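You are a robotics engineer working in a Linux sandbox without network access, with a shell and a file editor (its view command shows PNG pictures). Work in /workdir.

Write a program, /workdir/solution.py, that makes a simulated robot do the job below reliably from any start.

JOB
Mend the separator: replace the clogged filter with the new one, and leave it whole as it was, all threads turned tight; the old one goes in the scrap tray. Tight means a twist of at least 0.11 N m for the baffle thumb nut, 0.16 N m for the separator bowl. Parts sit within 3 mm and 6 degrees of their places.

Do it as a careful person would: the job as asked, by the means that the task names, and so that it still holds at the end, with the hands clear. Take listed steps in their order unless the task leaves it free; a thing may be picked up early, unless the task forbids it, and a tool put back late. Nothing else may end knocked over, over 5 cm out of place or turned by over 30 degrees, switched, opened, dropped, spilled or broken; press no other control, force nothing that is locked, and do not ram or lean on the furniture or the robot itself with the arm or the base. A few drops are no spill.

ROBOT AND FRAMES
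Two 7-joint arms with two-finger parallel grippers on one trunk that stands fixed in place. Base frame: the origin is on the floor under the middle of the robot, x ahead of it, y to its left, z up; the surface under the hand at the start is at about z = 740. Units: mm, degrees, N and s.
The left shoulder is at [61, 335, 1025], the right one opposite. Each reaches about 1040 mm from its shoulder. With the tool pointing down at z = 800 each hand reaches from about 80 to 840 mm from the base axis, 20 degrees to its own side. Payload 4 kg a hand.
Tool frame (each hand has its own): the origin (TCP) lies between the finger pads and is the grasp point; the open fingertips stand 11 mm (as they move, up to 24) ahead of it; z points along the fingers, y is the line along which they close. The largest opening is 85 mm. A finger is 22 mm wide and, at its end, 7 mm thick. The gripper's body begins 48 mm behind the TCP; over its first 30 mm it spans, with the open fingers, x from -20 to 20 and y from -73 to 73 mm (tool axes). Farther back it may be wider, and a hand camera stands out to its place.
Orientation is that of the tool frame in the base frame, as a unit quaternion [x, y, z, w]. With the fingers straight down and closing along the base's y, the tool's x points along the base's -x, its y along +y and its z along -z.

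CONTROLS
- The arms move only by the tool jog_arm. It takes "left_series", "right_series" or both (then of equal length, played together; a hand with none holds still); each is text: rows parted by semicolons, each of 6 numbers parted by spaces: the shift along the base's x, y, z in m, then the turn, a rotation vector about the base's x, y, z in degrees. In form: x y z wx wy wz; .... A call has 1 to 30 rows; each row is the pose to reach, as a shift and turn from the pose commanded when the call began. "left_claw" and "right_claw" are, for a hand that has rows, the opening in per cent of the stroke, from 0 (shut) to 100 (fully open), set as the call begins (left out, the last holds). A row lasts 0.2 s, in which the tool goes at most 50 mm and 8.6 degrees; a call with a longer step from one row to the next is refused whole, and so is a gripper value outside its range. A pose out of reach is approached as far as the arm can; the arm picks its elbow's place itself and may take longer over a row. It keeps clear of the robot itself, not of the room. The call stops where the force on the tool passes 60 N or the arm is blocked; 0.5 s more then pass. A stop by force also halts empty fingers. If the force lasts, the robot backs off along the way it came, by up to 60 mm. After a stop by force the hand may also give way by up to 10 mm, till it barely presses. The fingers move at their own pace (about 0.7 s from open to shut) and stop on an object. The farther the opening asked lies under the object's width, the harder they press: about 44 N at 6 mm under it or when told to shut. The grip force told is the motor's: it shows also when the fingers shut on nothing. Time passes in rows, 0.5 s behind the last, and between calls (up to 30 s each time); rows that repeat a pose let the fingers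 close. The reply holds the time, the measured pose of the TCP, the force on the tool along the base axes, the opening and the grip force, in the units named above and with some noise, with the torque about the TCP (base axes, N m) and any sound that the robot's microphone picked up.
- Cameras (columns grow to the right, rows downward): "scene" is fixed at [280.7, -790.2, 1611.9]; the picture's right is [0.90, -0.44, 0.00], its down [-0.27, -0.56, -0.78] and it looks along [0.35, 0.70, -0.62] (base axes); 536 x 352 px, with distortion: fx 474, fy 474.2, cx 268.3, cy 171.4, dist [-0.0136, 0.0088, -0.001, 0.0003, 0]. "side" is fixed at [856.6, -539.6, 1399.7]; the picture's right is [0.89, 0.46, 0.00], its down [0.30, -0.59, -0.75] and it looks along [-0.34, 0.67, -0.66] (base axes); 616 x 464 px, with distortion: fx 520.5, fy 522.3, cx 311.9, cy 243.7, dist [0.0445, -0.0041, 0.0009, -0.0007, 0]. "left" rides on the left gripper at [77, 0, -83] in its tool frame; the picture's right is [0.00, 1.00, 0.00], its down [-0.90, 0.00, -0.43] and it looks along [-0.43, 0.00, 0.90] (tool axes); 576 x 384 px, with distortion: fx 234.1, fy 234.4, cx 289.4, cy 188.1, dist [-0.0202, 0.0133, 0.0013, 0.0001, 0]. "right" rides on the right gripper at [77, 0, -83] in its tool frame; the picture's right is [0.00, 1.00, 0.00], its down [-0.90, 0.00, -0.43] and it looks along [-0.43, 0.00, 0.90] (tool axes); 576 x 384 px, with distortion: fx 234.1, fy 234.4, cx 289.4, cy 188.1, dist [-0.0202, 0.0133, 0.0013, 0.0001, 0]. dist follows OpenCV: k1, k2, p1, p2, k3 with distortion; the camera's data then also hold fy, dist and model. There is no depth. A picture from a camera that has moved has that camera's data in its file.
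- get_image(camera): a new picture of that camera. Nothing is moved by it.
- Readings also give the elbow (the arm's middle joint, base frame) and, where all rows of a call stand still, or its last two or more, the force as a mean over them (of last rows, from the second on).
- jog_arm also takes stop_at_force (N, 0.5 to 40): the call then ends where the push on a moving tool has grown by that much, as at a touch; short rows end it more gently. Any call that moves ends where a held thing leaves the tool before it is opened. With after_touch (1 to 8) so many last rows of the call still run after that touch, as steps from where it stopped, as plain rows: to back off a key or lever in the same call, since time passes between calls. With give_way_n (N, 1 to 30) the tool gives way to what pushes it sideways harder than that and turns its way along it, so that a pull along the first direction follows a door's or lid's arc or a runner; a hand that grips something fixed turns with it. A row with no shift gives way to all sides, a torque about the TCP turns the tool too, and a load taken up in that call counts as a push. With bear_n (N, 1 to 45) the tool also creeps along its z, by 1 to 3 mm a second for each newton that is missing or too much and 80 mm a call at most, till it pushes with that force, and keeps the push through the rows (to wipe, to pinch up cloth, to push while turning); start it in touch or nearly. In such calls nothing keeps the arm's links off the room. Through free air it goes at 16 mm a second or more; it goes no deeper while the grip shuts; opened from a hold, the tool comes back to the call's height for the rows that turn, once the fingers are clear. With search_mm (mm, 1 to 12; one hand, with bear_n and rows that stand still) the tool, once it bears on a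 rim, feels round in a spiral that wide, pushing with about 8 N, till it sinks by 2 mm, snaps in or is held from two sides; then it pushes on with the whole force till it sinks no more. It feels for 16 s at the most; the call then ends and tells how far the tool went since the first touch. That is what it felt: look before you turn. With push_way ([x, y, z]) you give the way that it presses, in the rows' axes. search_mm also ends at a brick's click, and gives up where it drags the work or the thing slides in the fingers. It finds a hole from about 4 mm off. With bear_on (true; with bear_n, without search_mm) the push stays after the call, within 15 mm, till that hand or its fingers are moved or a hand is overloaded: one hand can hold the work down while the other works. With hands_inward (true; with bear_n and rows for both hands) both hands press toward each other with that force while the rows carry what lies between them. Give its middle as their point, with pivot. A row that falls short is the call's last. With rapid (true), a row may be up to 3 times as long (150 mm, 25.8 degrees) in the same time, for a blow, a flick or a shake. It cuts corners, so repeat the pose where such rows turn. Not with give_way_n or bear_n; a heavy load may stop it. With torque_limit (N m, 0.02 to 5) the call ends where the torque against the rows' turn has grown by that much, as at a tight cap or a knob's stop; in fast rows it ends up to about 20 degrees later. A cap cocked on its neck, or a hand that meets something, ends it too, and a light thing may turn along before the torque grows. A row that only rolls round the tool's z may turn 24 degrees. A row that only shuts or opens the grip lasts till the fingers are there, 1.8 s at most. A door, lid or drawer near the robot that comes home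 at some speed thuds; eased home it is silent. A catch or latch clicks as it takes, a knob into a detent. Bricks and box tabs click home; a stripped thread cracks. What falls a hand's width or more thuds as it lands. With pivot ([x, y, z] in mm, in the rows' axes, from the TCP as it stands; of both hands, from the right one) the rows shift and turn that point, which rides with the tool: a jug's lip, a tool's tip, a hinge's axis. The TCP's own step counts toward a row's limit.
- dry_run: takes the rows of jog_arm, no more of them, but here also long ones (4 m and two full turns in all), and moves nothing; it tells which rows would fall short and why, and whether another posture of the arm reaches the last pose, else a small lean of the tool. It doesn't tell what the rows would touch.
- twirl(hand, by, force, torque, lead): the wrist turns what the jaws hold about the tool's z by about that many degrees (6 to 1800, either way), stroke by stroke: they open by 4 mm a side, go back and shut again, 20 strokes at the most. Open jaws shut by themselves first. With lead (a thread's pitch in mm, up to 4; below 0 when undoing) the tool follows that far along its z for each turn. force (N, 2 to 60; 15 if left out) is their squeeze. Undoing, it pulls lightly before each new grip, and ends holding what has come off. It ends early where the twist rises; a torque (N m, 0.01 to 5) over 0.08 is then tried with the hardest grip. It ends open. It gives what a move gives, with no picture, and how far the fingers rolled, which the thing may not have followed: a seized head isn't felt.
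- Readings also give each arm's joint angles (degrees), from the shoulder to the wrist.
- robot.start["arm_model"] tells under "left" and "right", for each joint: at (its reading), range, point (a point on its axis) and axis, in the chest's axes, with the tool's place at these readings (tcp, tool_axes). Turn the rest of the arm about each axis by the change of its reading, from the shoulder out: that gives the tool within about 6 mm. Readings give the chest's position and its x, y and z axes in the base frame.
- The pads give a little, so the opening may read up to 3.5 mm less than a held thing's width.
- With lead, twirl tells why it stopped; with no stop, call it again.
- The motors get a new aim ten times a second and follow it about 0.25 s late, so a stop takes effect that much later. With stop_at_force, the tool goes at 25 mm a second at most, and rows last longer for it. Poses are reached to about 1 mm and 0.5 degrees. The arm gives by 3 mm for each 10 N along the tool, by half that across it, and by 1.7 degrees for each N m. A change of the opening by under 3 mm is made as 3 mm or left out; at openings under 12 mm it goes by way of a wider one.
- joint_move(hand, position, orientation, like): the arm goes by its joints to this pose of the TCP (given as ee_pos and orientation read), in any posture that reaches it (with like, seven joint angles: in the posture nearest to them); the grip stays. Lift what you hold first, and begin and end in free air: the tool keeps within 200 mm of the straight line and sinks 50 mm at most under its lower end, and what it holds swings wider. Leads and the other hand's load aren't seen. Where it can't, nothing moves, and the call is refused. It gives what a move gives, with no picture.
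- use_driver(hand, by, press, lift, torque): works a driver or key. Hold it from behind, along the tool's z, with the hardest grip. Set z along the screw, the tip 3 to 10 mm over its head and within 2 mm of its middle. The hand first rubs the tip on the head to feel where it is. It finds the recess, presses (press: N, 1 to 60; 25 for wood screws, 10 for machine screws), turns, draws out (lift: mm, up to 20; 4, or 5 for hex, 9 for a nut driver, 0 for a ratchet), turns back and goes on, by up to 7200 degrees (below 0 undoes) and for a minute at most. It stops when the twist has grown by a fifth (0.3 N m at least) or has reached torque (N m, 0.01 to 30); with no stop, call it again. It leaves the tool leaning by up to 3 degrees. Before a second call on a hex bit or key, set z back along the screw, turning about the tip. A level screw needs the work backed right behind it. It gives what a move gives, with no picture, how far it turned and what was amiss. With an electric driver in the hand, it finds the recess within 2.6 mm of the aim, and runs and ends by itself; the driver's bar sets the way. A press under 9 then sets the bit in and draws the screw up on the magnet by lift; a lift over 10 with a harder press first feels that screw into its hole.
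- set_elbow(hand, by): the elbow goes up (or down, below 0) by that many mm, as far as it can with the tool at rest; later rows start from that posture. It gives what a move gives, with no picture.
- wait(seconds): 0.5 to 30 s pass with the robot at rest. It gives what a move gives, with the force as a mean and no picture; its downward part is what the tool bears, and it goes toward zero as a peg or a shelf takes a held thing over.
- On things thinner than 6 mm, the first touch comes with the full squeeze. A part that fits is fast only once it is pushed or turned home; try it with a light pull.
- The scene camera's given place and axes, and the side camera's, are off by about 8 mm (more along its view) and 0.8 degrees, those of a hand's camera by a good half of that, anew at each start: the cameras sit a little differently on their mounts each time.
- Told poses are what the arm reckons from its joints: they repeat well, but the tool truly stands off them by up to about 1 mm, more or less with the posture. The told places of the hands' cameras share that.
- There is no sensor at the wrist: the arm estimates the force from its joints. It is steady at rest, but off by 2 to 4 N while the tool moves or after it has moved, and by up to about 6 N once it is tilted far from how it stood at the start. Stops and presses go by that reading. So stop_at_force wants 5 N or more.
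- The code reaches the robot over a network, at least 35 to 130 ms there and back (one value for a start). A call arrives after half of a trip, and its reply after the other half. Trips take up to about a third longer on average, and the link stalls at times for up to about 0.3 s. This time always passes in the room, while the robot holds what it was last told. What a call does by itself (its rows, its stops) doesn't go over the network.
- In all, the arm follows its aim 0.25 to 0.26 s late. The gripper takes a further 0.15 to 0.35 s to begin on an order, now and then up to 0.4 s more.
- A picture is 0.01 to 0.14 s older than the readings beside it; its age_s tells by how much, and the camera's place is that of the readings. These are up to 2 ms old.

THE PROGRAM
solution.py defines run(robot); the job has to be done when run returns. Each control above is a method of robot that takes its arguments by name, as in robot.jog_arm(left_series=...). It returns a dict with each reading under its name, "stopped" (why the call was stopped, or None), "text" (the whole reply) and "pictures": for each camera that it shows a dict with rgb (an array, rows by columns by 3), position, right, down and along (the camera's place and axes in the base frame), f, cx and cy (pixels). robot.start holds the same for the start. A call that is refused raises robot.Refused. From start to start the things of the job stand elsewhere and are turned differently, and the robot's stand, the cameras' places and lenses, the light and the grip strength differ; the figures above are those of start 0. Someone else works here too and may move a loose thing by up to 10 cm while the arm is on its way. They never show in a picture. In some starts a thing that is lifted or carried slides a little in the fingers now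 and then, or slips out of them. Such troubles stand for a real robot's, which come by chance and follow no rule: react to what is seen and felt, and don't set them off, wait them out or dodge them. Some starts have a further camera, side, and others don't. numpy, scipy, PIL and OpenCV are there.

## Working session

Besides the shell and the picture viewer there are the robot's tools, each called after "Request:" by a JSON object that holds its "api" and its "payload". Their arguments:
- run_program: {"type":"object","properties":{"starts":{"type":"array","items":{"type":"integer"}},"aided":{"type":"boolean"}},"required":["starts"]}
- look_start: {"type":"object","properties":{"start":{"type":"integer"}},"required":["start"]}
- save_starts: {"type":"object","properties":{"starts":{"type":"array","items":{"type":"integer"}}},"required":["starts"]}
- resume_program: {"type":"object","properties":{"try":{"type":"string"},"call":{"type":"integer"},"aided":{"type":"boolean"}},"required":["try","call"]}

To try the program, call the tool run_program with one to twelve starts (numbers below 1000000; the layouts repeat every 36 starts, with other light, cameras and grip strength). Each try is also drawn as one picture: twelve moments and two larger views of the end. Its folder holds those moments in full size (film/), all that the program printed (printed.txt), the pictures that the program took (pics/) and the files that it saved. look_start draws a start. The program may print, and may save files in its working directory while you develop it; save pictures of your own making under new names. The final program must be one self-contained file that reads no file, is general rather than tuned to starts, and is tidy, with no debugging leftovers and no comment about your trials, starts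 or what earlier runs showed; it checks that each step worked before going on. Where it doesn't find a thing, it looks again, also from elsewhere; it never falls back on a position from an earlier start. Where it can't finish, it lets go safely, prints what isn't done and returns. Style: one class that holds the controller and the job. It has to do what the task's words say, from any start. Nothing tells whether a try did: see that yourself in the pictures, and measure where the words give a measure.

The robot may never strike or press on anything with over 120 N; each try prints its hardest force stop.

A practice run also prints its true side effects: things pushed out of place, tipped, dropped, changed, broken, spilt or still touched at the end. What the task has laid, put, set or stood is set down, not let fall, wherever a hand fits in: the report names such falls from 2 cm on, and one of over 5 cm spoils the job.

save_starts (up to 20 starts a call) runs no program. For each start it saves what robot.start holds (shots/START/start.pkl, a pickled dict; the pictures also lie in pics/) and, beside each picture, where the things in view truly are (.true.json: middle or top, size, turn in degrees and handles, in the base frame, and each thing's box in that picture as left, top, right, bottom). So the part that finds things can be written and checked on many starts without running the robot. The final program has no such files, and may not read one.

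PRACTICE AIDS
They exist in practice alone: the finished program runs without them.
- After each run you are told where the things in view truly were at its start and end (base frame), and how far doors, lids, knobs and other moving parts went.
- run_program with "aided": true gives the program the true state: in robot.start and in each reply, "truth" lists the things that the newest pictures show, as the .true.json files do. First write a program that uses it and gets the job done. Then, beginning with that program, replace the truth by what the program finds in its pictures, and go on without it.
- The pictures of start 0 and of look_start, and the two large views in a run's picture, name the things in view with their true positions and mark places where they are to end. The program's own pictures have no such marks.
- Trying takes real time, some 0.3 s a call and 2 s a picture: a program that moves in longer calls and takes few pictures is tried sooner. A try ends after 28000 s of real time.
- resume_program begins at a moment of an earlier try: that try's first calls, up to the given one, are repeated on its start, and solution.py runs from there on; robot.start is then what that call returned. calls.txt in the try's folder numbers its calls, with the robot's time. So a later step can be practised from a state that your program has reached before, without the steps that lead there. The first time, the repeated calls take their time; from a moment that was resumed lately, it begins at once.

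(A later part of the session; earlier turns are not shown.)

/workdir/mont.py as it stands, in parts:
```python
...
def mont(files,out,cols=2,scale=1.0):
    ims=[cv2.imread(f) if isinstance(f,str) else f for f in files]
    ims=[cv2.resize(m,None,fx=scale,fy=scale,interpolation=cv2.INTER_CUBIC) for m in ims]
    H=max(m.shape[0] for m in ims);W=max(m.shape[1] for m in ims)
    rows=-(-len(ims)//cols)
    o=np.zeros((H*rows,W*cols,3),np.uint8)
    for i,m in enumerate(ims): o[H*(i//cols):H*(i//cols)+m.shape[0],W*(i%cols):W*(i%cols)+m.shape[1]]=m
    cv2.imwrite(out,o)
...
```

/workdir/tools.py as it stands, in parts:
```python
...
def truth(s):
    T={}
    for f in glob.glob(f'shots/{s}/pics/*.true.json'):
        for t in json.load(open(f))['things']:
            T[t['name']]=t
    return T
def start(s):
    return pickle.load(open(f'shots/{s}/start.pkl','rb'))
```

```bash
cd /workdir && ls && cat base.py && cat exp.py && cat tools.py && cat mont.py && nproc && free -g
```

```text
base.py
exp.py
flt.sh
mont.py
pics
runs
shots
solution.py
start0
tools.py
import numpy as np, cv2, pickle
from scipy.spatial.transform import Rotation as R
DOWN = R.from_quat([0,1,0,0])
class B:
    def __init__(s, robot):
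        s.r=robot; s.last=robot.start; s.n=0
    def pos(s,h): return np.array(s.last[h+'_ee_pos'],float)
    def rot(s,h): return R.from_quat(s.last[h+'_orientation'])
    def show(s,tag,h,r):
        print(tag, 't',r.get('clock'),'pos',r[h+'_ee_pos'],'q',r[h+'_orientation'],'F',r[h+'_force'],'T',r[h+'_torque'],'gap',r[h+'_finger_gap'],r[h+'_finger_force'],'j',r[h+'_joint angles'],'stop',r['stopped'], list(r.get('pictures',{})))
        extra=[l for l in r['text'].split('\n') if not l.startswith(('clock','left_','right_','chest','right joints','left joints'))]
        if extra: print('    TEXT:',extra)
    def call(s,name,h,**kw):
        r=getattr(s.r,name)(**kw); s.last=r; s.show(name,h,r); return r
    def move(s,h,p=None,rot=None,claw=None,step=40,hold=0,**kw):
        p0=s.pos(h); r0=s.rot(h)
        d=(np.array(p,float)-p0) if p is not None else np.zeros(3)
        w=np.degrees((rot*r0.inv()).as_rotvec()) if rot is not None else np.zeros(3)
        n=int(max(1,np.ceil(np.linalg.norm(d)/step),np.ceil(np.linalg.norm(w)/8)))
        rows=[np.r_[d*k/n/1000,w*k/n] for k in range(1,n+1)]
        rows+= [rows[-1]]*hold
        return s.rows(h,rows,claw,**kw)
    def rows(s,h,rows,claw=None,**kw):
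        kw[h+'_series']='; '.join(' '.join('%.5f'%v for v in r) for r in rows)
        if claw is not None: kw[h+'_claw']=claw
        return s.call('jog_arm',h,**kw)
    def shift(s,h,d,claw=None,n=1,hold=0,**kw):
        d=np.array(d,float)
        rows=[np.r_[d*k/n/1000,0,0,0] for k in range(1,n+1)]
        rows+= [rows[-1]]*hold
        return s.rows(h,rows,claw,**kw)
    def pic(s,cam,name=None):
        r=s.r.get_image(camera=cam)
        p=r['pictures'][cam]
        if name: pickle.dump((p,{k:v for k,v in r.items() if k!='pictures'}),open(name+'.pkl','wb')); cv2.imwrite(name+'.png',p['rgb'][...,::-1])
        return p
    def true(s,name):
        for t in s.last.get('truth',[]):
            if t['name']==name: return t
def yaw(a,tilt=0):
    return R.from_euler('z',a,degrees=True)*R.from_euler('y',-tilt,degrees=True)*DOWN
def _settle(s,h,p,rot=None,tol=0.3,tries=4,**kw):
    show=s.show; s.show=lambda *a:None
    s.move(h,p,rot,**kw)
    for i in range(tries):
        e=np.array(p)-s.pos(h)
        if np.linalg.norm(e[:2])<tol and abs(e[2])<0.8: break
        s.move(h,p,rot)
    s.show=show; s.show('settled',h,s.last)
B.settle=_settle
def _tr(s):
    r=s.r.get_image(camera='side')
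    print('   TRUTH',[(t['name'],t.get('centre'),t['yaw'],t.get('tilt')) for t in r['truth'] if t['name'] in('separator bowl','baffle thumb nut','clogged filter','new filter')])
B.tr=_tr
def _roll(s,h,a,dz=0,step=20,claw=None,hold=0,**kw):
    n=int(np.ceil(abs(a)/step))
    rows=[[0,0,dz*k/n/1000,0,0,-a*k/n] for k in range(1,n+1)]
    rows+=[rows[-1]]*hold
    return s.rows(h,rows,claw,**kw)
B.roll=_roll
def _grip(s,h,mm): return s.shift(h,[0,0,0],claw=mm/0.85)
B.grip=_grip
def run(robot):
    b=B(robot); b.show=lambda *a:None
    T={t['name']:t for t in robot.start['truth']}
    S=np.array(T['separator bowl']['centre']); S[2]=0; Z=lambda z:np.array([0,0,z])
    h='left' if S[1]>-20 else 'right'; sg=1 if h=='left' else -1
    o='left' if h=='right' else 'right'
    b.move(o,[330,-sg*430,1100],yaw(0))
    k=[0]
    def pic():
        p=robot.get_image(camera=h)['pictures'][h]
        pickle.dump(dict(pic=p,pos=b.pos(h),quat=b.last[h+'_orientation'],truth=T,hand=h,joints=b.last[h+'_joint angles']),open('c%02d.pkl'%k[0],'wb')); k[0]+=1
        print(k[0]-1,b.pos(h),b.last[h+'_joint angles'],[l for l in b.last['text'].split('\n') if 'reach' in l])
    b.move(h,S+[-130,0,980],yaw(0),hold=1); pic()
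    b.move(h,S+[-60,70,900],yaw(0),hold=1); pic()
    b.move(h,S+[-60,-70,900],yaw(0),hold=1); pic()
    b.move(h,S+[-40,0,880],yaw(0,25),hold=1); pic()
    b.move(h,S+Z(874),yaw(0),hold=1); pic()
    for a in (90,180,270):
        b.roll(h,-sg*90); pic()
    b.move(h,S+Z(835),None,hold=1); pic()
    for a in (180,90,0):
        b.roll(h,sg*90); pic()
    b.move(h,S+Z(874),yaw(0))
    print(robot.dry_run(**{h+'_series':'0.2 0 0 0 0 0'})['text'])
    print(robot.dry_run(**{h+'_series':'-0.1 0 0 0 0 0'}))
import json,glob,pickle,numpy as np
def truth(s):
    T={}
    for f in glob.glob(f'shots/{s}/pics/*.true.json'):
        for t in json.load(open(f))['things']:
            T[t['name']]=t
    return T
def start(s):
    return pickle.load(open(f'shots/{s}/start.pkl','rb'))
import sys,cv2,numpy as np
def mont(files,out,cols=2,scale=1.0):
    ims=[cv2.imread(f) if isinstance(f,str) else f for f in files]
    ims=[cv2.resize(m,None,fx=scale,fy=scale,interpolation=cv2.INTER_CUBIC) for m in ims]
    H=max(m.shape[0] for m in ims);W=max(m.shape[1] for m in ims)
    rows=-(-len(ims)//cols)
    o=np.zeros((H*rows,W*cols,3),np.uint8)
    for i,m in enumerate(ims): o[H*(i//cols):H*(i//cols)+m.shape[0],W*(i%cols):W*(i%cols)+m.shape[1]]=m
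    cv2.imwrite(out,o)
if __name__=='__main__':
    mont(sys.argv[4:],sys.argv[1],int(sys.argv[2]),float(sys.argv[3]))
2
               total        used        free      shared  buff/cache   available
Mem:               3           0           3           0           0           3
Swap:              0           0           0
```

```bash
cd /workdir && head -c 2500 runs/013_start3/printed.txt; echo; ls runs/013_start3; cat shots/0/pics/000_scene.true.json | head -c 3000
```

```text
0 [ 584.8 -148.7  979.9] [47.4, 45.7, 61.4, 68.8, -39.0, 86.1, -172.2] []
1 [655.1 -80.9 900.5] [45.3, 68.0, 80.9, 50.4, -67.5, 97.3, -175.2] []
2 [ 655.5 -220.   900. ] [38.7, 65.3, 81.3, 63.5, -64.3, 93.8, -156.3] []
3 [ 674.6 -149.9  880.3] [59.6, 67.0, 86.5, 89.7, -79.6, 65.0, -148.1] []
4 [ 714.9 -149.5  874.1] [32.7, 71.4, 77.2, 38.7, -68.3, 96.6, -174.5] []
5 [ 714.4 -150.   873.8] [33.5, 75.1, 90.0, 39.1, -80.3, 101.5, -175.6] ['right hand out of reach, approached as far as the arm can: row 1 (row 1: joint 7 at its end (1 is at the shoulder); short by 0.0 mm and 16.0 degrees)']
6 [ 714.4 -150.   873.6] [33.5, 77.2, 97.1, 39.1, -87.0, 104.3, -175.4] ['right hand out of reach, approached as far as the arm can: row 1 (row 1: joint 7 at its end (1 is at the shoulder); short by 0.0 mm and 18.0 degrees)']
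7 [ 713.6 -149.2  873.8] [33.8, 78.1, 99.9, 40.3, -89.9, 105.2, -175.2] ['right hand out of reach, approached as far as the arm can: row 1 (row 1: joint 7 at its end (1 is at the shoulder); short by 1.0 mm and 18.0 degrees)']
8 [ 714.7 -150.1  834.9] [34.9, 80.9, 98.0, 43.5, -89.7, 101.9, -173.5] []
9 [ 714.9 -150.6  835.6] [34.3, 81.2, 98.9, 42.5, -90.8, 102.7, -83.6] []
10 [ 715.5 -150.2  834.6] [34.1, 82.3, 102.2, 41.7, -93.7, 104.1, 5.4] []
11 [ 715.2 -150.1  834.7] [34.5, 83.1, 104.6, 42.8, -95.9, 104.8, 96.1] []
right hand would fall short: row 1 (row 1: joint 4 at its end (1 is at the shoulder); short by 159.0 mm and 0.0 degrees; no clear posture reaches the last pose from here)
{'stopped': None, 'text': 'every row is in reach', 'every row is in reach': '', 'truth': [{'name': 'new filter', 'centre': [748.0, -313.0, 761.0], 'size': [22.0, 22.0, 26.0], 'yaw': 71.0, 'tilt': 0, 'foot_top_z': [748.0, 774.0]}, {'name': 'baffle thumb nut', 'centre': [715.0, -150.0, 826.0], 'size': [26.0, 26.0, 12.0], 'yaw': -90.0, 'tilt': 0, 'foot_top_z': [820.0, 832.0]}, {'name': 'separator bowl', 'centre': [715.0, -150.0, 820.0], 'size': [43.0, 43.0, 71.0], 'yaw': -90.0, 'tilt': 0, 'foot_top_z': [784.0, 855.0]}, {'name': 'clogged filter', 'centre': [715.0, -150.0, 807.0], 'size': [22.0, 22.0, 26.0], 'yaw': -90.0, 'tilt': 0, 'foot_top_z': [794.0, 820.0]}, {'name': 'trap scrap', 'top': [715.0, 80.0, 752.0], 'size': [114.0, 84.0], 'yaw': -90.0}, {'name': 'separator head', 'centre': [715.0, -150.0, 790.0], 'size': [86.0, 44.0, 84.0], 'yaw': -90.0, 'tilt': 0, 'foot_top_z': [748.0, 832.0]}, {'name': 'separator project board', 'centre': [705.0, -150.0, 752.0], 'size': [800.0
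c00.pkl
c01.pkl
c02.pkl
c03.pkl
c04.pkl
c05.pkl
c06.pkl
c07.pkl
c08.pkl
c09.pkl
c10.pkl
c11.pkl
calls.txt
film
film.png
pics
printed.txt
solution.py
{"time_s": 0.0, "things": [{"name": "new filter", "centre": [693.0, -164.0, 761.0], "size": [22.0, 22.0, 26.0], "yaw": 58.0, "tilt": 0, "foot_top_z": [748.0, 774.0], "box": [303, 250, 313, 264]}, {"name": "baffle thumb nut", "centre": [665.0, -50.0, 826.0], "size": [26.0, 26.0, 12.0], "yaw": -90.0, "tilt": 0, "foot_top_z": [820.0, 832.0], "box": [270, 205, 281, 216]}, {"name": "separator bowl", "centre": [665.0, -50.0, 820.0], "size": [43.0, 43.0, 71.0], "yaw": -90.0, "tilt": 0, "foot_top_z": [784.0, 855.0], "box": [267, 200, 284, 230]}, {"name": "clogged filter", "centre": [665.0, -50.0, 807.0], "size": [22.0, 22.0, 26.0], "yaw": -90.0, "tilt": 0, "foot_top_z": [794.0, 820.0], "box": [271, 215, 280, 223]}, {"name": "trap scrap", "top": [665.0, 180.0, 752.0], "size": [114.0, 84.0], "yaw": -90.0}, {"name": "scrap tray", "centre": [665.0, 180.0, 759.0], "size": [120.0, 90.0, 22.0], "yaw": -90.0, "tilt": 0, "foot_top_z": [748.0, 770.0], "box": [217, 159, 261, 196]}, {"name": "separator head", "centre": [665.0, -50.0, 790.0], "size": [86.0, 44.0, 84.0], "yaw": -90.0, "tilt": 0, "foot_top_z": [748.0, 832.0], "box": [263, 208, 287, 239]}, {"name": "separator project board", "centre": [655.0, -50.0, 752.0], "size": [800.0, 300.0, 24.0], "yaw": -90.0, "tilt": 0, "foot_top_z": [740.0, 764.0], "box": [181, 137, 428, 354]}]}
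```

View /workdir/start0/pics/000_side.png

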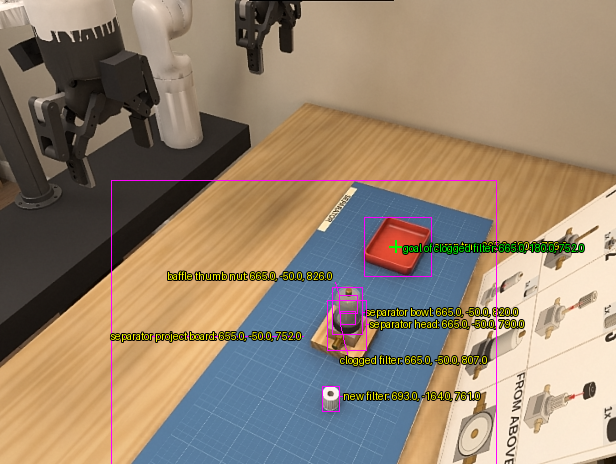

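```bash
cd /workdir && python3 -c "
from tools import *
for s in range(40):
    st=start(s);T=truth(s)
    print(s,st['left_ee_pos'],[round(x) for x in st['left_joint angles']],st['right_ee_pos'],[round(x) for x in st['right_joint angles']],T['separator bowl']['centre'][:2],T['new filter']['centre'][:2] if 'new filter' in T else None, round(st['pictures']['left']['f']),st['pictures']['left']['rgb'].shape[:2])
print(st.keys())
print(st['arm_model'])
print(st['left_orientation'],st['chest position'],st['chest axes'])
"
```

```text
0 [436.5, 145.8, 1081.0] [9, 16, -24, 82, 7, 83, 148] [423.6, -179.7, 1077.4] [-14, 17, -49, 87, 13, 82, 145] [665.0, -50.0] [693.0, -164.0] 234 (384, 576)
1 [442.2, 124.9, 1039.8] [7, 21, -30, 85, 10, 77, 142] [448.2, -307.8, 1050.3] [-48, 37, -89, 91, 37, 88, 138] [665.0, -150.0] [645.0, -240.0] 234 (384, 576)
2 [446.3, 109.2, 1036.0] [13, 21, -24, 84, 8, 76, 142] [402.8, -222.4, 1100.4] [-38, 19, -75, 88, 18, 87, 142] [715.0, -100.0] [699.0, -308.0] 234 (384, 576)
3 [450.0, 94.6, 1045.5] [12, 23, -29, 80, 11, 79, 139] [489.0, -373.8, 1088.3] [38, 26, 71, 81, -24, 90, -150] [715.0, -150.0] [748.0, -313.0] 234 (384, 576)
4 [448.4, 99.3, 1108.2] [15, 21, -24, 71, 8, 90, 142] [397.5, -230.2, 1108.7] [-41, 18, -77, 88, 17, 88, 144] [615.0, -100.0] [682.0, -142.0] 234 (384, 576)
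5 [439.3, 321.0, 1051.0] [-52, 36, -90, 93, 36, 88, 140] [451.0, -89.0, 1070.3] [17, 22, -23, 76, 8, 83, 141] [615.0, 50.0] [714.0, 50.0] 234 (384, 576)
6 [440.5, 134.3, 1060.9] [5, 19, -31, 83, 10, 80, 143] [507.2, -345.3, 1023.5] [39, 30, 66, 87, -27, 80, -151] [715.0, -100.0] [767.0, -262.0] 234 (384, 576)
7 [429.2, 164.1, 1096.8] [5, 14, -26, 82, 6, 85, 150] [496.2, -221.2, 1045.1] [-21, 30, -58, 81, 25, 82, 144] [615.0, 0.0] [677.0, -14.0] 234 (384, 576)
8 [494.5, 224.8, 1017.2] [-23, 33, -62, 85, 29, 79, 140] [503.5, -204.7, 1025.4] [-18, 32, -56, 82, 26, 80, 142] [715.0, -100.0] [672.0, -27.0] 234 (384, 576)
9 [444.3, 119.8, 1082.4] [7, 20, -32, 78, 11, 85, 142] [467.0, -279.9, 1097.8] [-38, 29, -75, 80, 28, 91, 146] [665.0, -50.0] [713.0, -155.0] 234 (384, 576)
10 [420.6, 186.2, 1099.3] [-1, 12, -29, 84, 6, 85, 152] [498.6, -214.9, 1010.5] [-19, 31, -55, 85, 26, 77, 143] [615.0, 0.0] [699.0, -101.0] 234 (384, 576)
11 [518.3, 164.3, 1021.4] [-4, 31, -41, 77, 20, 79, 144] [452.4, -300.9, 1075.5] [-46, 33, -84, 87, 33, 90, 142] [715.0, -100.0] [737.0, -242.0] 234 (384, 576)
12 [438.4, 139.6, 1071.6] [5, 18, -30, 83, 9, 82, 145] [459.2, -290.9, 1018.0] [-43, 40, -86, 94, 40, 85, 134] [665.0, -100.0] [613.0, -34.0] 234 (384, 576)
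13 [433.7, 152.4, 1072.2] [-14, 24, -60, 84, 21, 84, 134] [470.3, -273.2, 1074.3] [-38, 34, -82, 83, 34, 91, 139] [665.0, -50.0] [674.0, -224.0] 234 (384, 576)
14 [477.7, 258.8, 1032.2] [-8, 19, -25, 88, 8, 75, 163] [502.3, -206.6, 1018.7] [-18, 32, -56, 83, 26, 79, 141] [615.0, 0.0] [681.0, -140.0] 234 (384, 576)
15 [444.5, 118.4, 1071.2] [12, 19, -24, 80, 8, 82, 144] [475.3, -264.5, 1073.2] [-36, 35, -81, 82, 34, 91, 138] [665.0, -100.0] [638.0, -18.0] 234 (384, 576)
16 [418.0, 190.8, 1104.5] [-1, 12, -28, 84, 5, 86, 153] [407.1, -214.4, 1084.9] [-35, 20, -74, 90, 20, 85, 140] [665.0, -100.0] [616.0, -13.0] 234 (384, 576)
17 [525.0, 140.4, 1025.5] [-1, 33, -42, 73, 22, 81, 141] [496.1, -221.8, 1023.8] [-23, 32, -62, 84, 29, 80, 140] [715.0, -100.0] [788.0, -110.0] 234 (384, 576)
18 [437.1, 142.2, 1058.9] [-1, 20, -38, 85, 12, 80, 142] [414.2, -200.0, 1086.9] [-26, 18, -63, 88, 16, 84, 143] [665.0, -50.0] [612.0, -106.0] 234 (384, 576)
19 [502.8, 206.2, 1056.1] [-16, 29, -53, 78, 23, 84, 144] [429.6, -164.5, 1094.5] [-9, 18, -45, 82, 12, 86, 144] [665.0, 0.0] [745.0, 41.0] 234 (384, 576)
20 [431.5, 158.5, 1070.5] [-16, 24, -61, 85, 20, 84, 135] [506.2, -199.0, 1052.5] [-13, 29, -49, 77, 22, 84, 145] [665.0, -50.0] [730.0, -192.0] 234 (384, 576)
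21 [425.6, 173.2, 1107.6] [-19, 21, -62, 81, 18, 89, 139] [471.3, -270.6, 1009.5] [-37, 35, -74, 92, 34, 79, 139] [665.0, -100.0] [744.0, -185.0] 234 (384, 576)
22 [489.1, 237.0, 1021.7] [-15, 24, -39, 87, 15, 75, 154] [518.4, -164.0, 1042.0] [-4, 30, -40, 74, 19, 82, 145] [665.0, 0.0] [759.0, 19.0] 234 (384, 576)
23 [498.4, 216.5, 1050.2] [-8, 24, -34, 80, 13, 80, 154] [504.0, -203.5, 1037.6] [-14, 29, -49, 80, 22, 81, 145] [665.0, -50.0] [669.0, -138.0] 234 (384, 576)
24 [501.8, 209.3, 1008.7] [-24, 40, -73, 84, 38, 83, 131] [439.4, -135.1, 1109.5] [5, 18, -32, 76, 10, 89, 144] [615.0, 0.0] [675.0, -127.0] 234 (384, 576)
25 [533.8, 102.2, 1020.5] [9, 34, -31, 68, 17, 82, 142] [519.6, -252.3, 1027.8] [-27, 38, -68, 80, 34, 85, 141] [665.0, -100.0] [677.0, -235.0] 234 (384, 576)
26 [520.8, 155.5, 1021.0] [-1, 31, -37, 76, 18, 79, 144] [493.6, -227.5, 1010.5] [-24, 33, -61, 86, 29, 78, 141] [615.0, -50.0] [573.0, -199.0] 234 (384, 576)
27 [442.2, 125.8, 1098.0] [10, 19, -26, 76, 8, 87, 144] [473.7, -265.5, 1081.6] [-36, 34, -81, 81, 34, 92, 139] [715.0, -150.0] [708.0, -299.0] 234 (384, 576)
28 [506.0, 198.4, 1030.5] [-8, 27, -38, 80, 17, 78, 149] [432.4, -155.8, 1086.6] [-6, 18, -44, 82, 13, 84, 143] [615.0, 0.0] [651.0, -220.0] 234 (384, 576)
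29 [444.8, 116.4, 1058.4] [9, 21, -29, 82, 10, 80, 142] [488.3, -238.4, 1009.4] [-26, 31, -60, 88, 27, 77, 143] [715.0, -100.0] [794.0, -113.0] 234 (384, 576)
30 [482.6, 250.7, 1048.7] [-13, 20, -34, 85, 11, 78, 159] [448.7, -101.4, 1032.3] [10, 23, -30, 83, 12, 77, 139] [615.0, 50.0] [689.0, -47.0] 234 (384, 576)
31 [430.2, 162.6, 1068.7] [-3, 17, -37, 86, 10, 80, 146] [462.0, -286.1, 1027.5] [-42, 39, -85, 92, 39, 86, 135] [715.0, -100.0] [797.0, -170.0] 234 (384, 576)
32 [512.5, 181.0, 1036.5] [-2, 27, -32, 77, 14, 80, 150] [424.6, -176.5, 1080.3] [-12, 17, -46, 86, 12, 82, 145] [615.0, -50.0] [636.0, -232.0] 234 (384, 576)
33 [454.2, 71.8, 1098.2] [20, 23, -21, 69, 8, 89, 140] [493.0, -387.6, 1018.7] [40, 36, 80, 90, -35, 84, -137] [615.0, -150.0] [623.0, -208.0] 234 (384, 576)
34 [434.1, 151.2, 1100.3] [6, 16, -27, 80, 7, 86, 148] [484.9, -243.7, 1075.7] [-29, 31, -69, 79, 28, 89, 143] [615.0, -50.0] [628.0, -265.0] 234 (384, 576)
35 [463.3, 283.7, 1057.4] [-9, 15, -21, 88, 5, 78, 168] [445.1, -116.3, 1088.2] [11, 20, -26, 77, 9, 85, 144] [715.0, 50.0] [728.0, -71.0] 234 (384, 576)
36 [515.5, 172.2, 1023.8] [-4, 30, -39, 78, 19, 79, 145] [511.7, -270.6, 1033.8] [-26, 31, -56, 82, 25, 81, 150] [665.0, -50.0] [693.0, -164.0] 234 (384, 576)
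37 [519.1, 162.4, 1014.1] [-4, 32, -41, 77, 21, 78, 143] [465.4, -280.4, 1059.0] [-40, 34, -81, 86, 34, 88, 140] [665.0, -150.0] [645.0, -240.0] 234 (384, 576)
38 [439.2, 134.4, 1091.9] [6, 18, -30, 79, 9, 85, 144] [511.3, -363.3, 1026.5] [30, 26, 52, 86, -20, 78, -156] [715.0, -100.0] [699.0, -308.0] 234 (384, 576)
39 [447.7, 104.5, 1107.0] [16, 20, -22, 72, 8, 89, 143] [458.5, -291.8, 1065.2] [-44, 34, -84, 87, 34, 89, 140] [715.0, -150.0] [748.0, -313.0] 234 (384, 576)
dict_keys(['stopped', 'text', 'clock', 'left_ee_pos', 'left_orientation', 'left_force', 'left_torque', 'left_finger_gap', 'left_finger_force', 'left_joint angles', 'left_elbow', 'right_ee_pos', 'right_orientation', 'right_force', 'right_torque', 'right_finger_gap', 'right_finger_force', 'right_joint angles', 'right_elbow', 'chest position', 'chest axes', 'pictures', 'arm_model'])
{'left': {'at': [15.57, 20.2, -22.18, 72.04, 7.49, 89.14, 143.36], 'range': [[-175.0, 175.0], [-126.0, 126.0], [-175.0, 175.0], [2.0, 145.0], [-175.0, 175.0], [-117.0, 117.0], [-175.0, 175.0]], 'point': [[60.0, 330.0, -128.4], [61.4, 335.2, 0.0], [133.1, 321.8, 197.4], [199.3, 297.2, 395.7], [362.9, 167.8, 393.5], [447.8, 104.5, 391.9], [447.7, 104.4, 224.4]], 'axis': [[0.0, 0.0, -1.0], [0.2685, 0.9633, 0.0], [0.3326, -0.0927, 0.9385], [0.5898, 0.7969, -0.1303], [0.8025, -0.5964, -0.0148], [0.5965, 0.8026, 0.0001], [0.0002, -0.0001, -1.0]], 'slides': [False, False, False, False, False, False, False], 'tcp': [447.7, 104.4, 82.4], 'tool_axes': [[-1.0, -0.0004, -0.0002], [-0.0004, 1.0, -0.0001], [0.0002, -0.0001, -1.0]]}, 'right': {'at': [-43.46, 33.93, -83.48, 87.03, 33.75, 88.79, 140.55], 'range': [[-175.0, 175.0], [-126.0, 126.0], [-175.0, 175.0], [2.0, 145.0], [-175.0, 175.0], [-117.0, 117.0], [-175.0, 175.0]], 'point': [[60.0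, -330.0, -128.4], [56.3, -333.9, 0.0], [137.2, -419.3, 174.6], [219.1, -495.9, 352.6], [376.6, -359.3, 351.9], [458.3, -291.9, 349.8], [458.4, -291.8, 182.3]], 'axis': [[0.0, 0.0, 1.0], [0.6879, 0.7258, 0.0], [-0.4052, 0.384, -0.8297], [-0.5202, 0.6495, 0.5546], [-0.7718, -0.6356, 0.0204], [-0.6357, 0.7719, -0.001], [-0.0012, 0.0003, 1.0]], 'slides': [False, False, False, False, False, False, False], 'tcp': [458.5, -291.8, 40.3], 'tool_axes': [[-1.0, -0.0004, -0.0012], [-0.0004, 1.0, -0.0003], [0.0012, -0.0003, -1.0]]}}
[0.0, 1.0, 0.0, 0.0] [-0.2, -0.1, 1024.9] [[1.0, 0.0004, 0.0], [-0.0004, 1.0, 0.0], [0.0, 0.0, 1.0]]
```

```bash
cd /workdir && python3 -c "
import pickle,cv2
from mont import mont
ims=[pickle.load(open(f'runs/013_start1/c{k:02d}.pkl','rb'))['pic']['rgb'][...,::-1] for k in range(12)]
mont(ims,'pics/m.png',3,1.0)
"
```

```text
(no output)
```

View /workdir/pics/m.png

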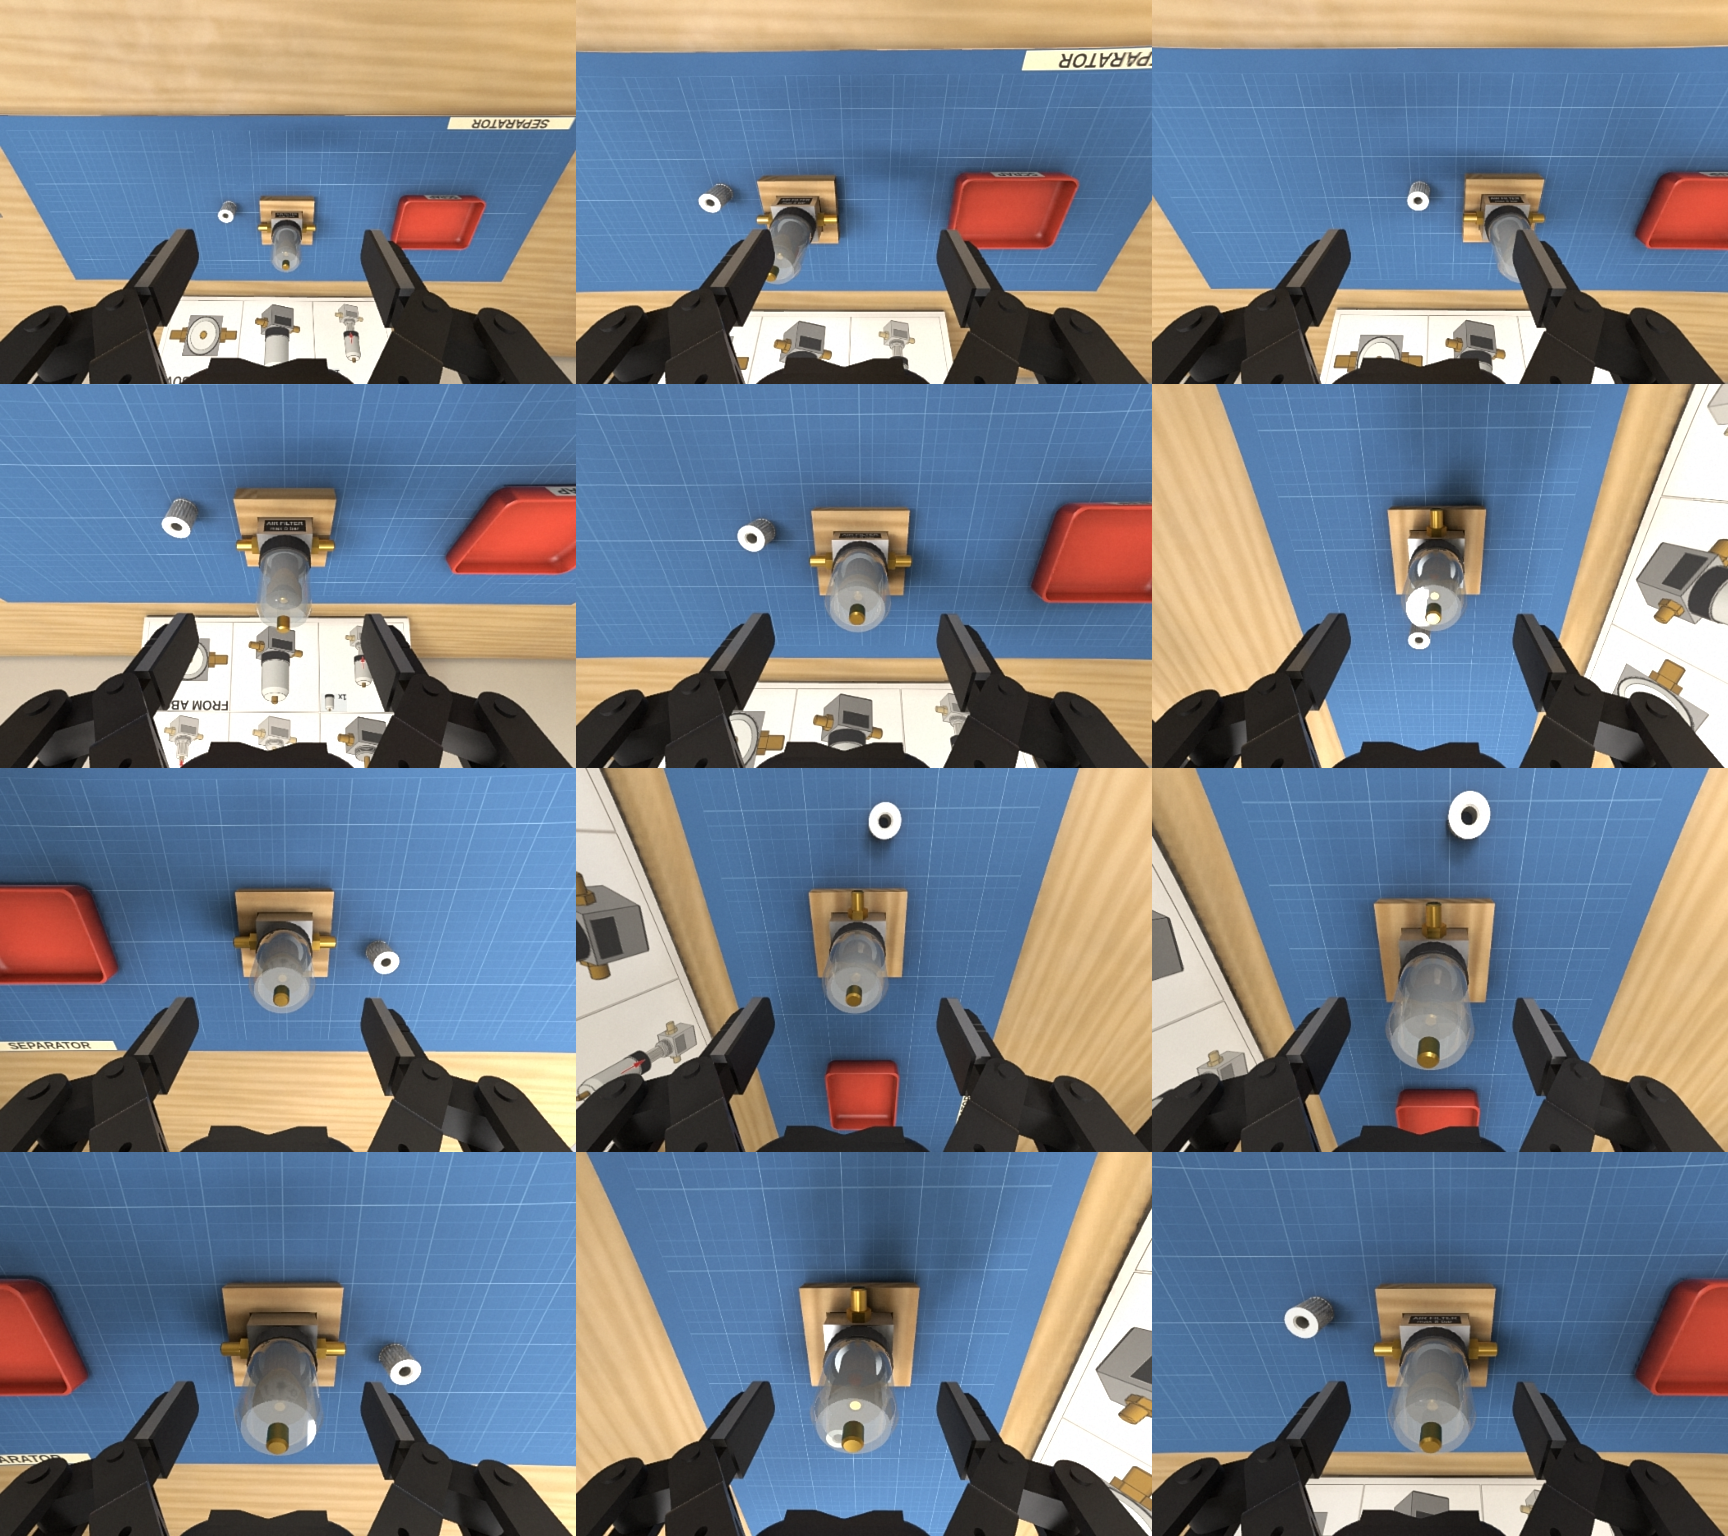

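```bash
cd /workdir && python3 -c "
from tools import *
for s in range(0,40,3):
    st=start(s)
    print(s,[(k,round(p['f'],1),round(p['cx'],1),round(p['cy'],1),p['rgb'].shape[:2],np.round(p['position'])) for k,p in st['pictures'].items()])
import pickle
for s in [1,2,3,5,6,7,8,10,17,22,33,35]:
    d=pickle.load(open(f'runs/013_start{s}/c04.pkl','rb'));p=d['pic']
    from scipy.spatial.transform import Rotation as R
    r=R.from_quat(d['quat'])
    print(s,d['hand'],p['f'],p['fy'],p['cx'],p['cy'],p['dist'],p['rgb'].shape,r.inv().apply(np.array(p['position'])-d['pos']).round(1),r.inv().apply(p['along']).round(3))
"
python3 -c "
import pickle,cv2
from mont import mont
ims=[pickle.load(open(f'runs/013_start{s}/c04.pkl','rb'))['pic']['rgb'][...,::-1] for s in [1,2,3,5,6,7,8,10,17,22,33,35]]
mont(ims,'pics/m.png',3,1.0)
"
```

```text
0 [('scene', 474.0, 268.3, 171.4, (352, 536), array([ 281., -790., 1612.])), ('right', 234.1, 289.4, 188.1, (384, 576), array([ 347., -179., 1161.])), ('left', 234.1, 289.4, 188.1, (384, 576), array([ 359.,  146., 1164.])), ('side', 520.5, 311.9, 243.7, (464, 616), array([ 857., -540., 1400.]))]
3 [('scene', 474.0, 268.3, 171.4, (352, 536), array([ 206., -954., 1551.])), ('right', 234.1, 289.4, 188.1, (384, 576), array([ 412., -375., 1172.])), ('left', 234.1, 289.4, 188.1, (384, 576), array([ 373.,   95., 1128.])), ('side', 598.6, 311.9, 243.7, (464, 616), array([ 850., -753., 1361.]))]
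6 [('scene', 419.5, 268.3, 171.4, (352, 536), array([ 480.,  346., 1555.])), ('right', 234.1, 289.4, 188.1, (384, 576), array([ 429., -345., 1107.])), ('left', 234.1, 289.4, 188.1, (384, 576), array([ 364.,  134., 1143.])), ('side', 642.3, 311.9, 243.7, (464, 616), array([ 413., -722., 1822.]))]
9 [('scene', 474.0, 268.3, 171.4, (352, 536), array([ 451., -617., 1414.])), ('right', 234.1, 289.4, 188.1, (384, 576), array([ 389., -279., 1181.])), ('left', 234.1, 289.4, 188.1, (384, 576), array([ 367.,  120., 1165.])), ('side', 630.8, 311.9, 243.7, (464, 616), array([ 365.,  461., 1496.]))]
12 [('scene', 474.0, 268.3, 171.4, (352, 536), array([ 425., -705., 1423.])), ('right', 234.1, 289.4, 188.1, (384, 576), array([ 383., -291., 1101.])), ('left', 234.1, 289.4, 188.1, (384, 576), array([ 361.,  139., 1154.])), ('side', 575.0, 311.9, 243.7, (464, 616), array([ 729.,  429., 1573.]))]
15 [('scene', 446.9, 268.3, 171.4, (352, 536), array([ 490.,  441., 1520.])), ('right', 234.1, 289.4, 188.1, (384, 576), array([ 397., -264., 1157.])), ('left', 234.1, 289.4, 188.1, (384, 576), array([ 367.,  118., 1154.])), ('side', 485.5, 311.9, 243.7, (464, 616), array([ 919., -433., 1520.]))]
18 [('scene', 474.0, 268.3, 171.4, (352, 536), array([ 523., -694., 1348.])), ('right', 234.1, 289.4, 188.1, (384, 576), array([ 337., -200., 1170.])), ('left', 234.1, 289.4, 188.1, (384, 576), array([ 360.,  142., 1141.])), ('side', 642.3, 311.9, 243.7, (464, 616), array([  -51., -1176.,  1728.]))]
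21 [('scene', 474.0, 268.3, 171.4, (352, 536), array([ 441., -607., 1442.])), ('right', 234.1, 289.4, 188.1, (384, 576), array([ 394., -270., 1093.])), ('left', 234.1, 289.4, 188.1, (384, 576), array([ 349.,  173., 1190.])), ('side', 638.0, 311.9, 243.7, (464, 616), array([ 400.,  414., 1528.]))]
24 [('scene', 407.9, 268.3, 171.4, (352, 536), array([ 871.,  523., 1504.])), ('right', 234.1, 289.4, 188.1, (384, 576), array([ 362., -135., 1193.])), ('left', 234.1, 289.4, 188.1, (384, 576), array([ 425.,  209., 1091.])), ('side', 642.3, 311.9, 243.7, (464, 616), array([ 158., -593., 1757.]))]
27 [('scene', 474.0, 268.3, 171.4, (352, 536), array([ 439., -718., 1350.])), ('right', 234.1, 289.4, 188.1, (384, 576), array([ 397., -264., 1165.])), ('left', 234.1, 289.4, 188.1, (384, 576), array([ 365.,  126., 1181.])), ('side', 641.0, 311.9, 243.7, (464, 616), array([ 422.,  408., 1496.]))]
30 [('scene', 474.0, 268.3, 171.4, (352, 536), array([ 170., -691., 1600.])), ('right', 234.1, 289.4, 188.1, (384, 576), array([ 372., -100., 1116.])), ('left', 234.1, 289.4, 188.1, (384, 576), array([ 405.,  251., 1131.])), ('side', 576.7, 311.9, 243.7, (464, 616), array([ 771., -473., 1392.]))]
33 [('scene', 381.6, 268.3, 171.4, (352, 536), array([ 717., -627., 1489.])), ('right', 234.1, 289.4, 188.1, (384, 576), array([ 416., -389., 1102.])), ('left', 234.1, 289.4, 188.1, (384, 576), array([ 378.,   72., 1181.])), ('side', 591.2, 311.9, 243.7, (464, 616), array([ 346.,  -28., 1655.]))]
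36 [('scene', 474.0, 268.3, 171.4, (352, 536), array([ 409., -955., 1473.])), ('right', 234.1, 289.4, 188.1, (384, 576), array([ 434., -270., 1117.])), ('left', 234.1, 289.4, 188.1, (384, 576), array([ 439.,  172., 1106.])), ('side', 575.6, 311.9, 243.7, (464, 616), array([ 557.,  426., 1541.]))]
39 [('scene', 455.6, 268.3, 171.4, (352, 536), array([ 438.,  401., 1494.])), ('right', 234.1, 289.4, 188.1, (384, 576), array([ 381., -291., 1148.])), ('left', 234.1, 289.4, 188.1, (384, 576), array([ 371.,  104., 1190.])), ('side', 642.3, 311.9, 243.7, (464, 616), array([ 478., -607., 1494.]))]
1 right 234.1 234.4 289.4 188.1 [-0.0202  0.0133  0.0013  0.0001  0.    ] (384, 576, 3) [ 77.   -1.3 -83.4] [-0.432  0.     0.902]
2 right 234.1 234.4 289.4 188.1 [-0.0202  0.0133  0.0013  0.0001  0.    ] (384, 576, 3) [ 77.9   0.1 -83.7] [-0.43  -0.002  0.903]
3 right 234.1 234.4 289.4 188.1 [-0.0202  0.0133  0.0013  0.0001  0.    ] (384, 576, 3) [ 77.1  -1.5 -83.3] [-0.431 -0.001  0.902]
5 left 234.1 234.4 289.4 188.1 [-0.0202  0.0133  0.0013  0.0001  0.    ] (384, 576, 3) [ 76.6  -0.2 -82.6] [-0.431  0.001  0.902]
6 right 234.1 234.4 289.4 188.1 [-0.0202  0.0133  0.0013  0.0001  0.    ] (384, 576, 3) [ 78.   -0.2 -83.6] [-0.43   0.001  0.903]
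7 left 234.1 234.4 289.4 188.1 [-0.0202  0.0133  0.0013  0.0001  0.    ] (384, 576, 3) [ 76.4  -0.1 -82.4] [-0.429  0.001  0.903]
8 right 234.1 234.4 289.4 188.1 [-0.0202  0.0133  0.0013  0.0001  0.    ] (384, 576, 3) [ 75.9   0.7 -78.3] [-0.43   0.001  0.903]
10 left 234.1 234.4 289.4 188.1 [-0.0202  0.0133  0.0013  0.0001  0.    ] (384, 576, 3) [ 76.8   0.1 -82.2] [-0.429  0.     0.904]
17 right 234.1 234.4 289.4 188.1 [-0.0202  0.0133  0.0013  0.0001  0.    ] (384, 576, 3) [ 75.9  -0.7 -83.7] [-0.431  0.002  0.902]
22 left 234.1 234.4 289.4 188.1 [-0.0202  0.0133  0.0013  0.0001  0.    ] (384, 576, 3) [ 76.7   0.3 -82.2] [-0.43  -0.002  0.903]
33 right 234.1 234.4 289.4 188.1 [-0.0202  0.0133  0.0013  0.0001  0.    ] (384, 576, 3) [ 76.8  -1.1 -83.5] [-0.431  0.001  0.903]
35 left 234.1 234.4 289.4 188.1 [-0.0202  0.0133  0.0013  0.0001  0.    ] (384, 576, 3) [ 77.1  -0.4 -82.5] [-0.43  -0.     0.903]
```

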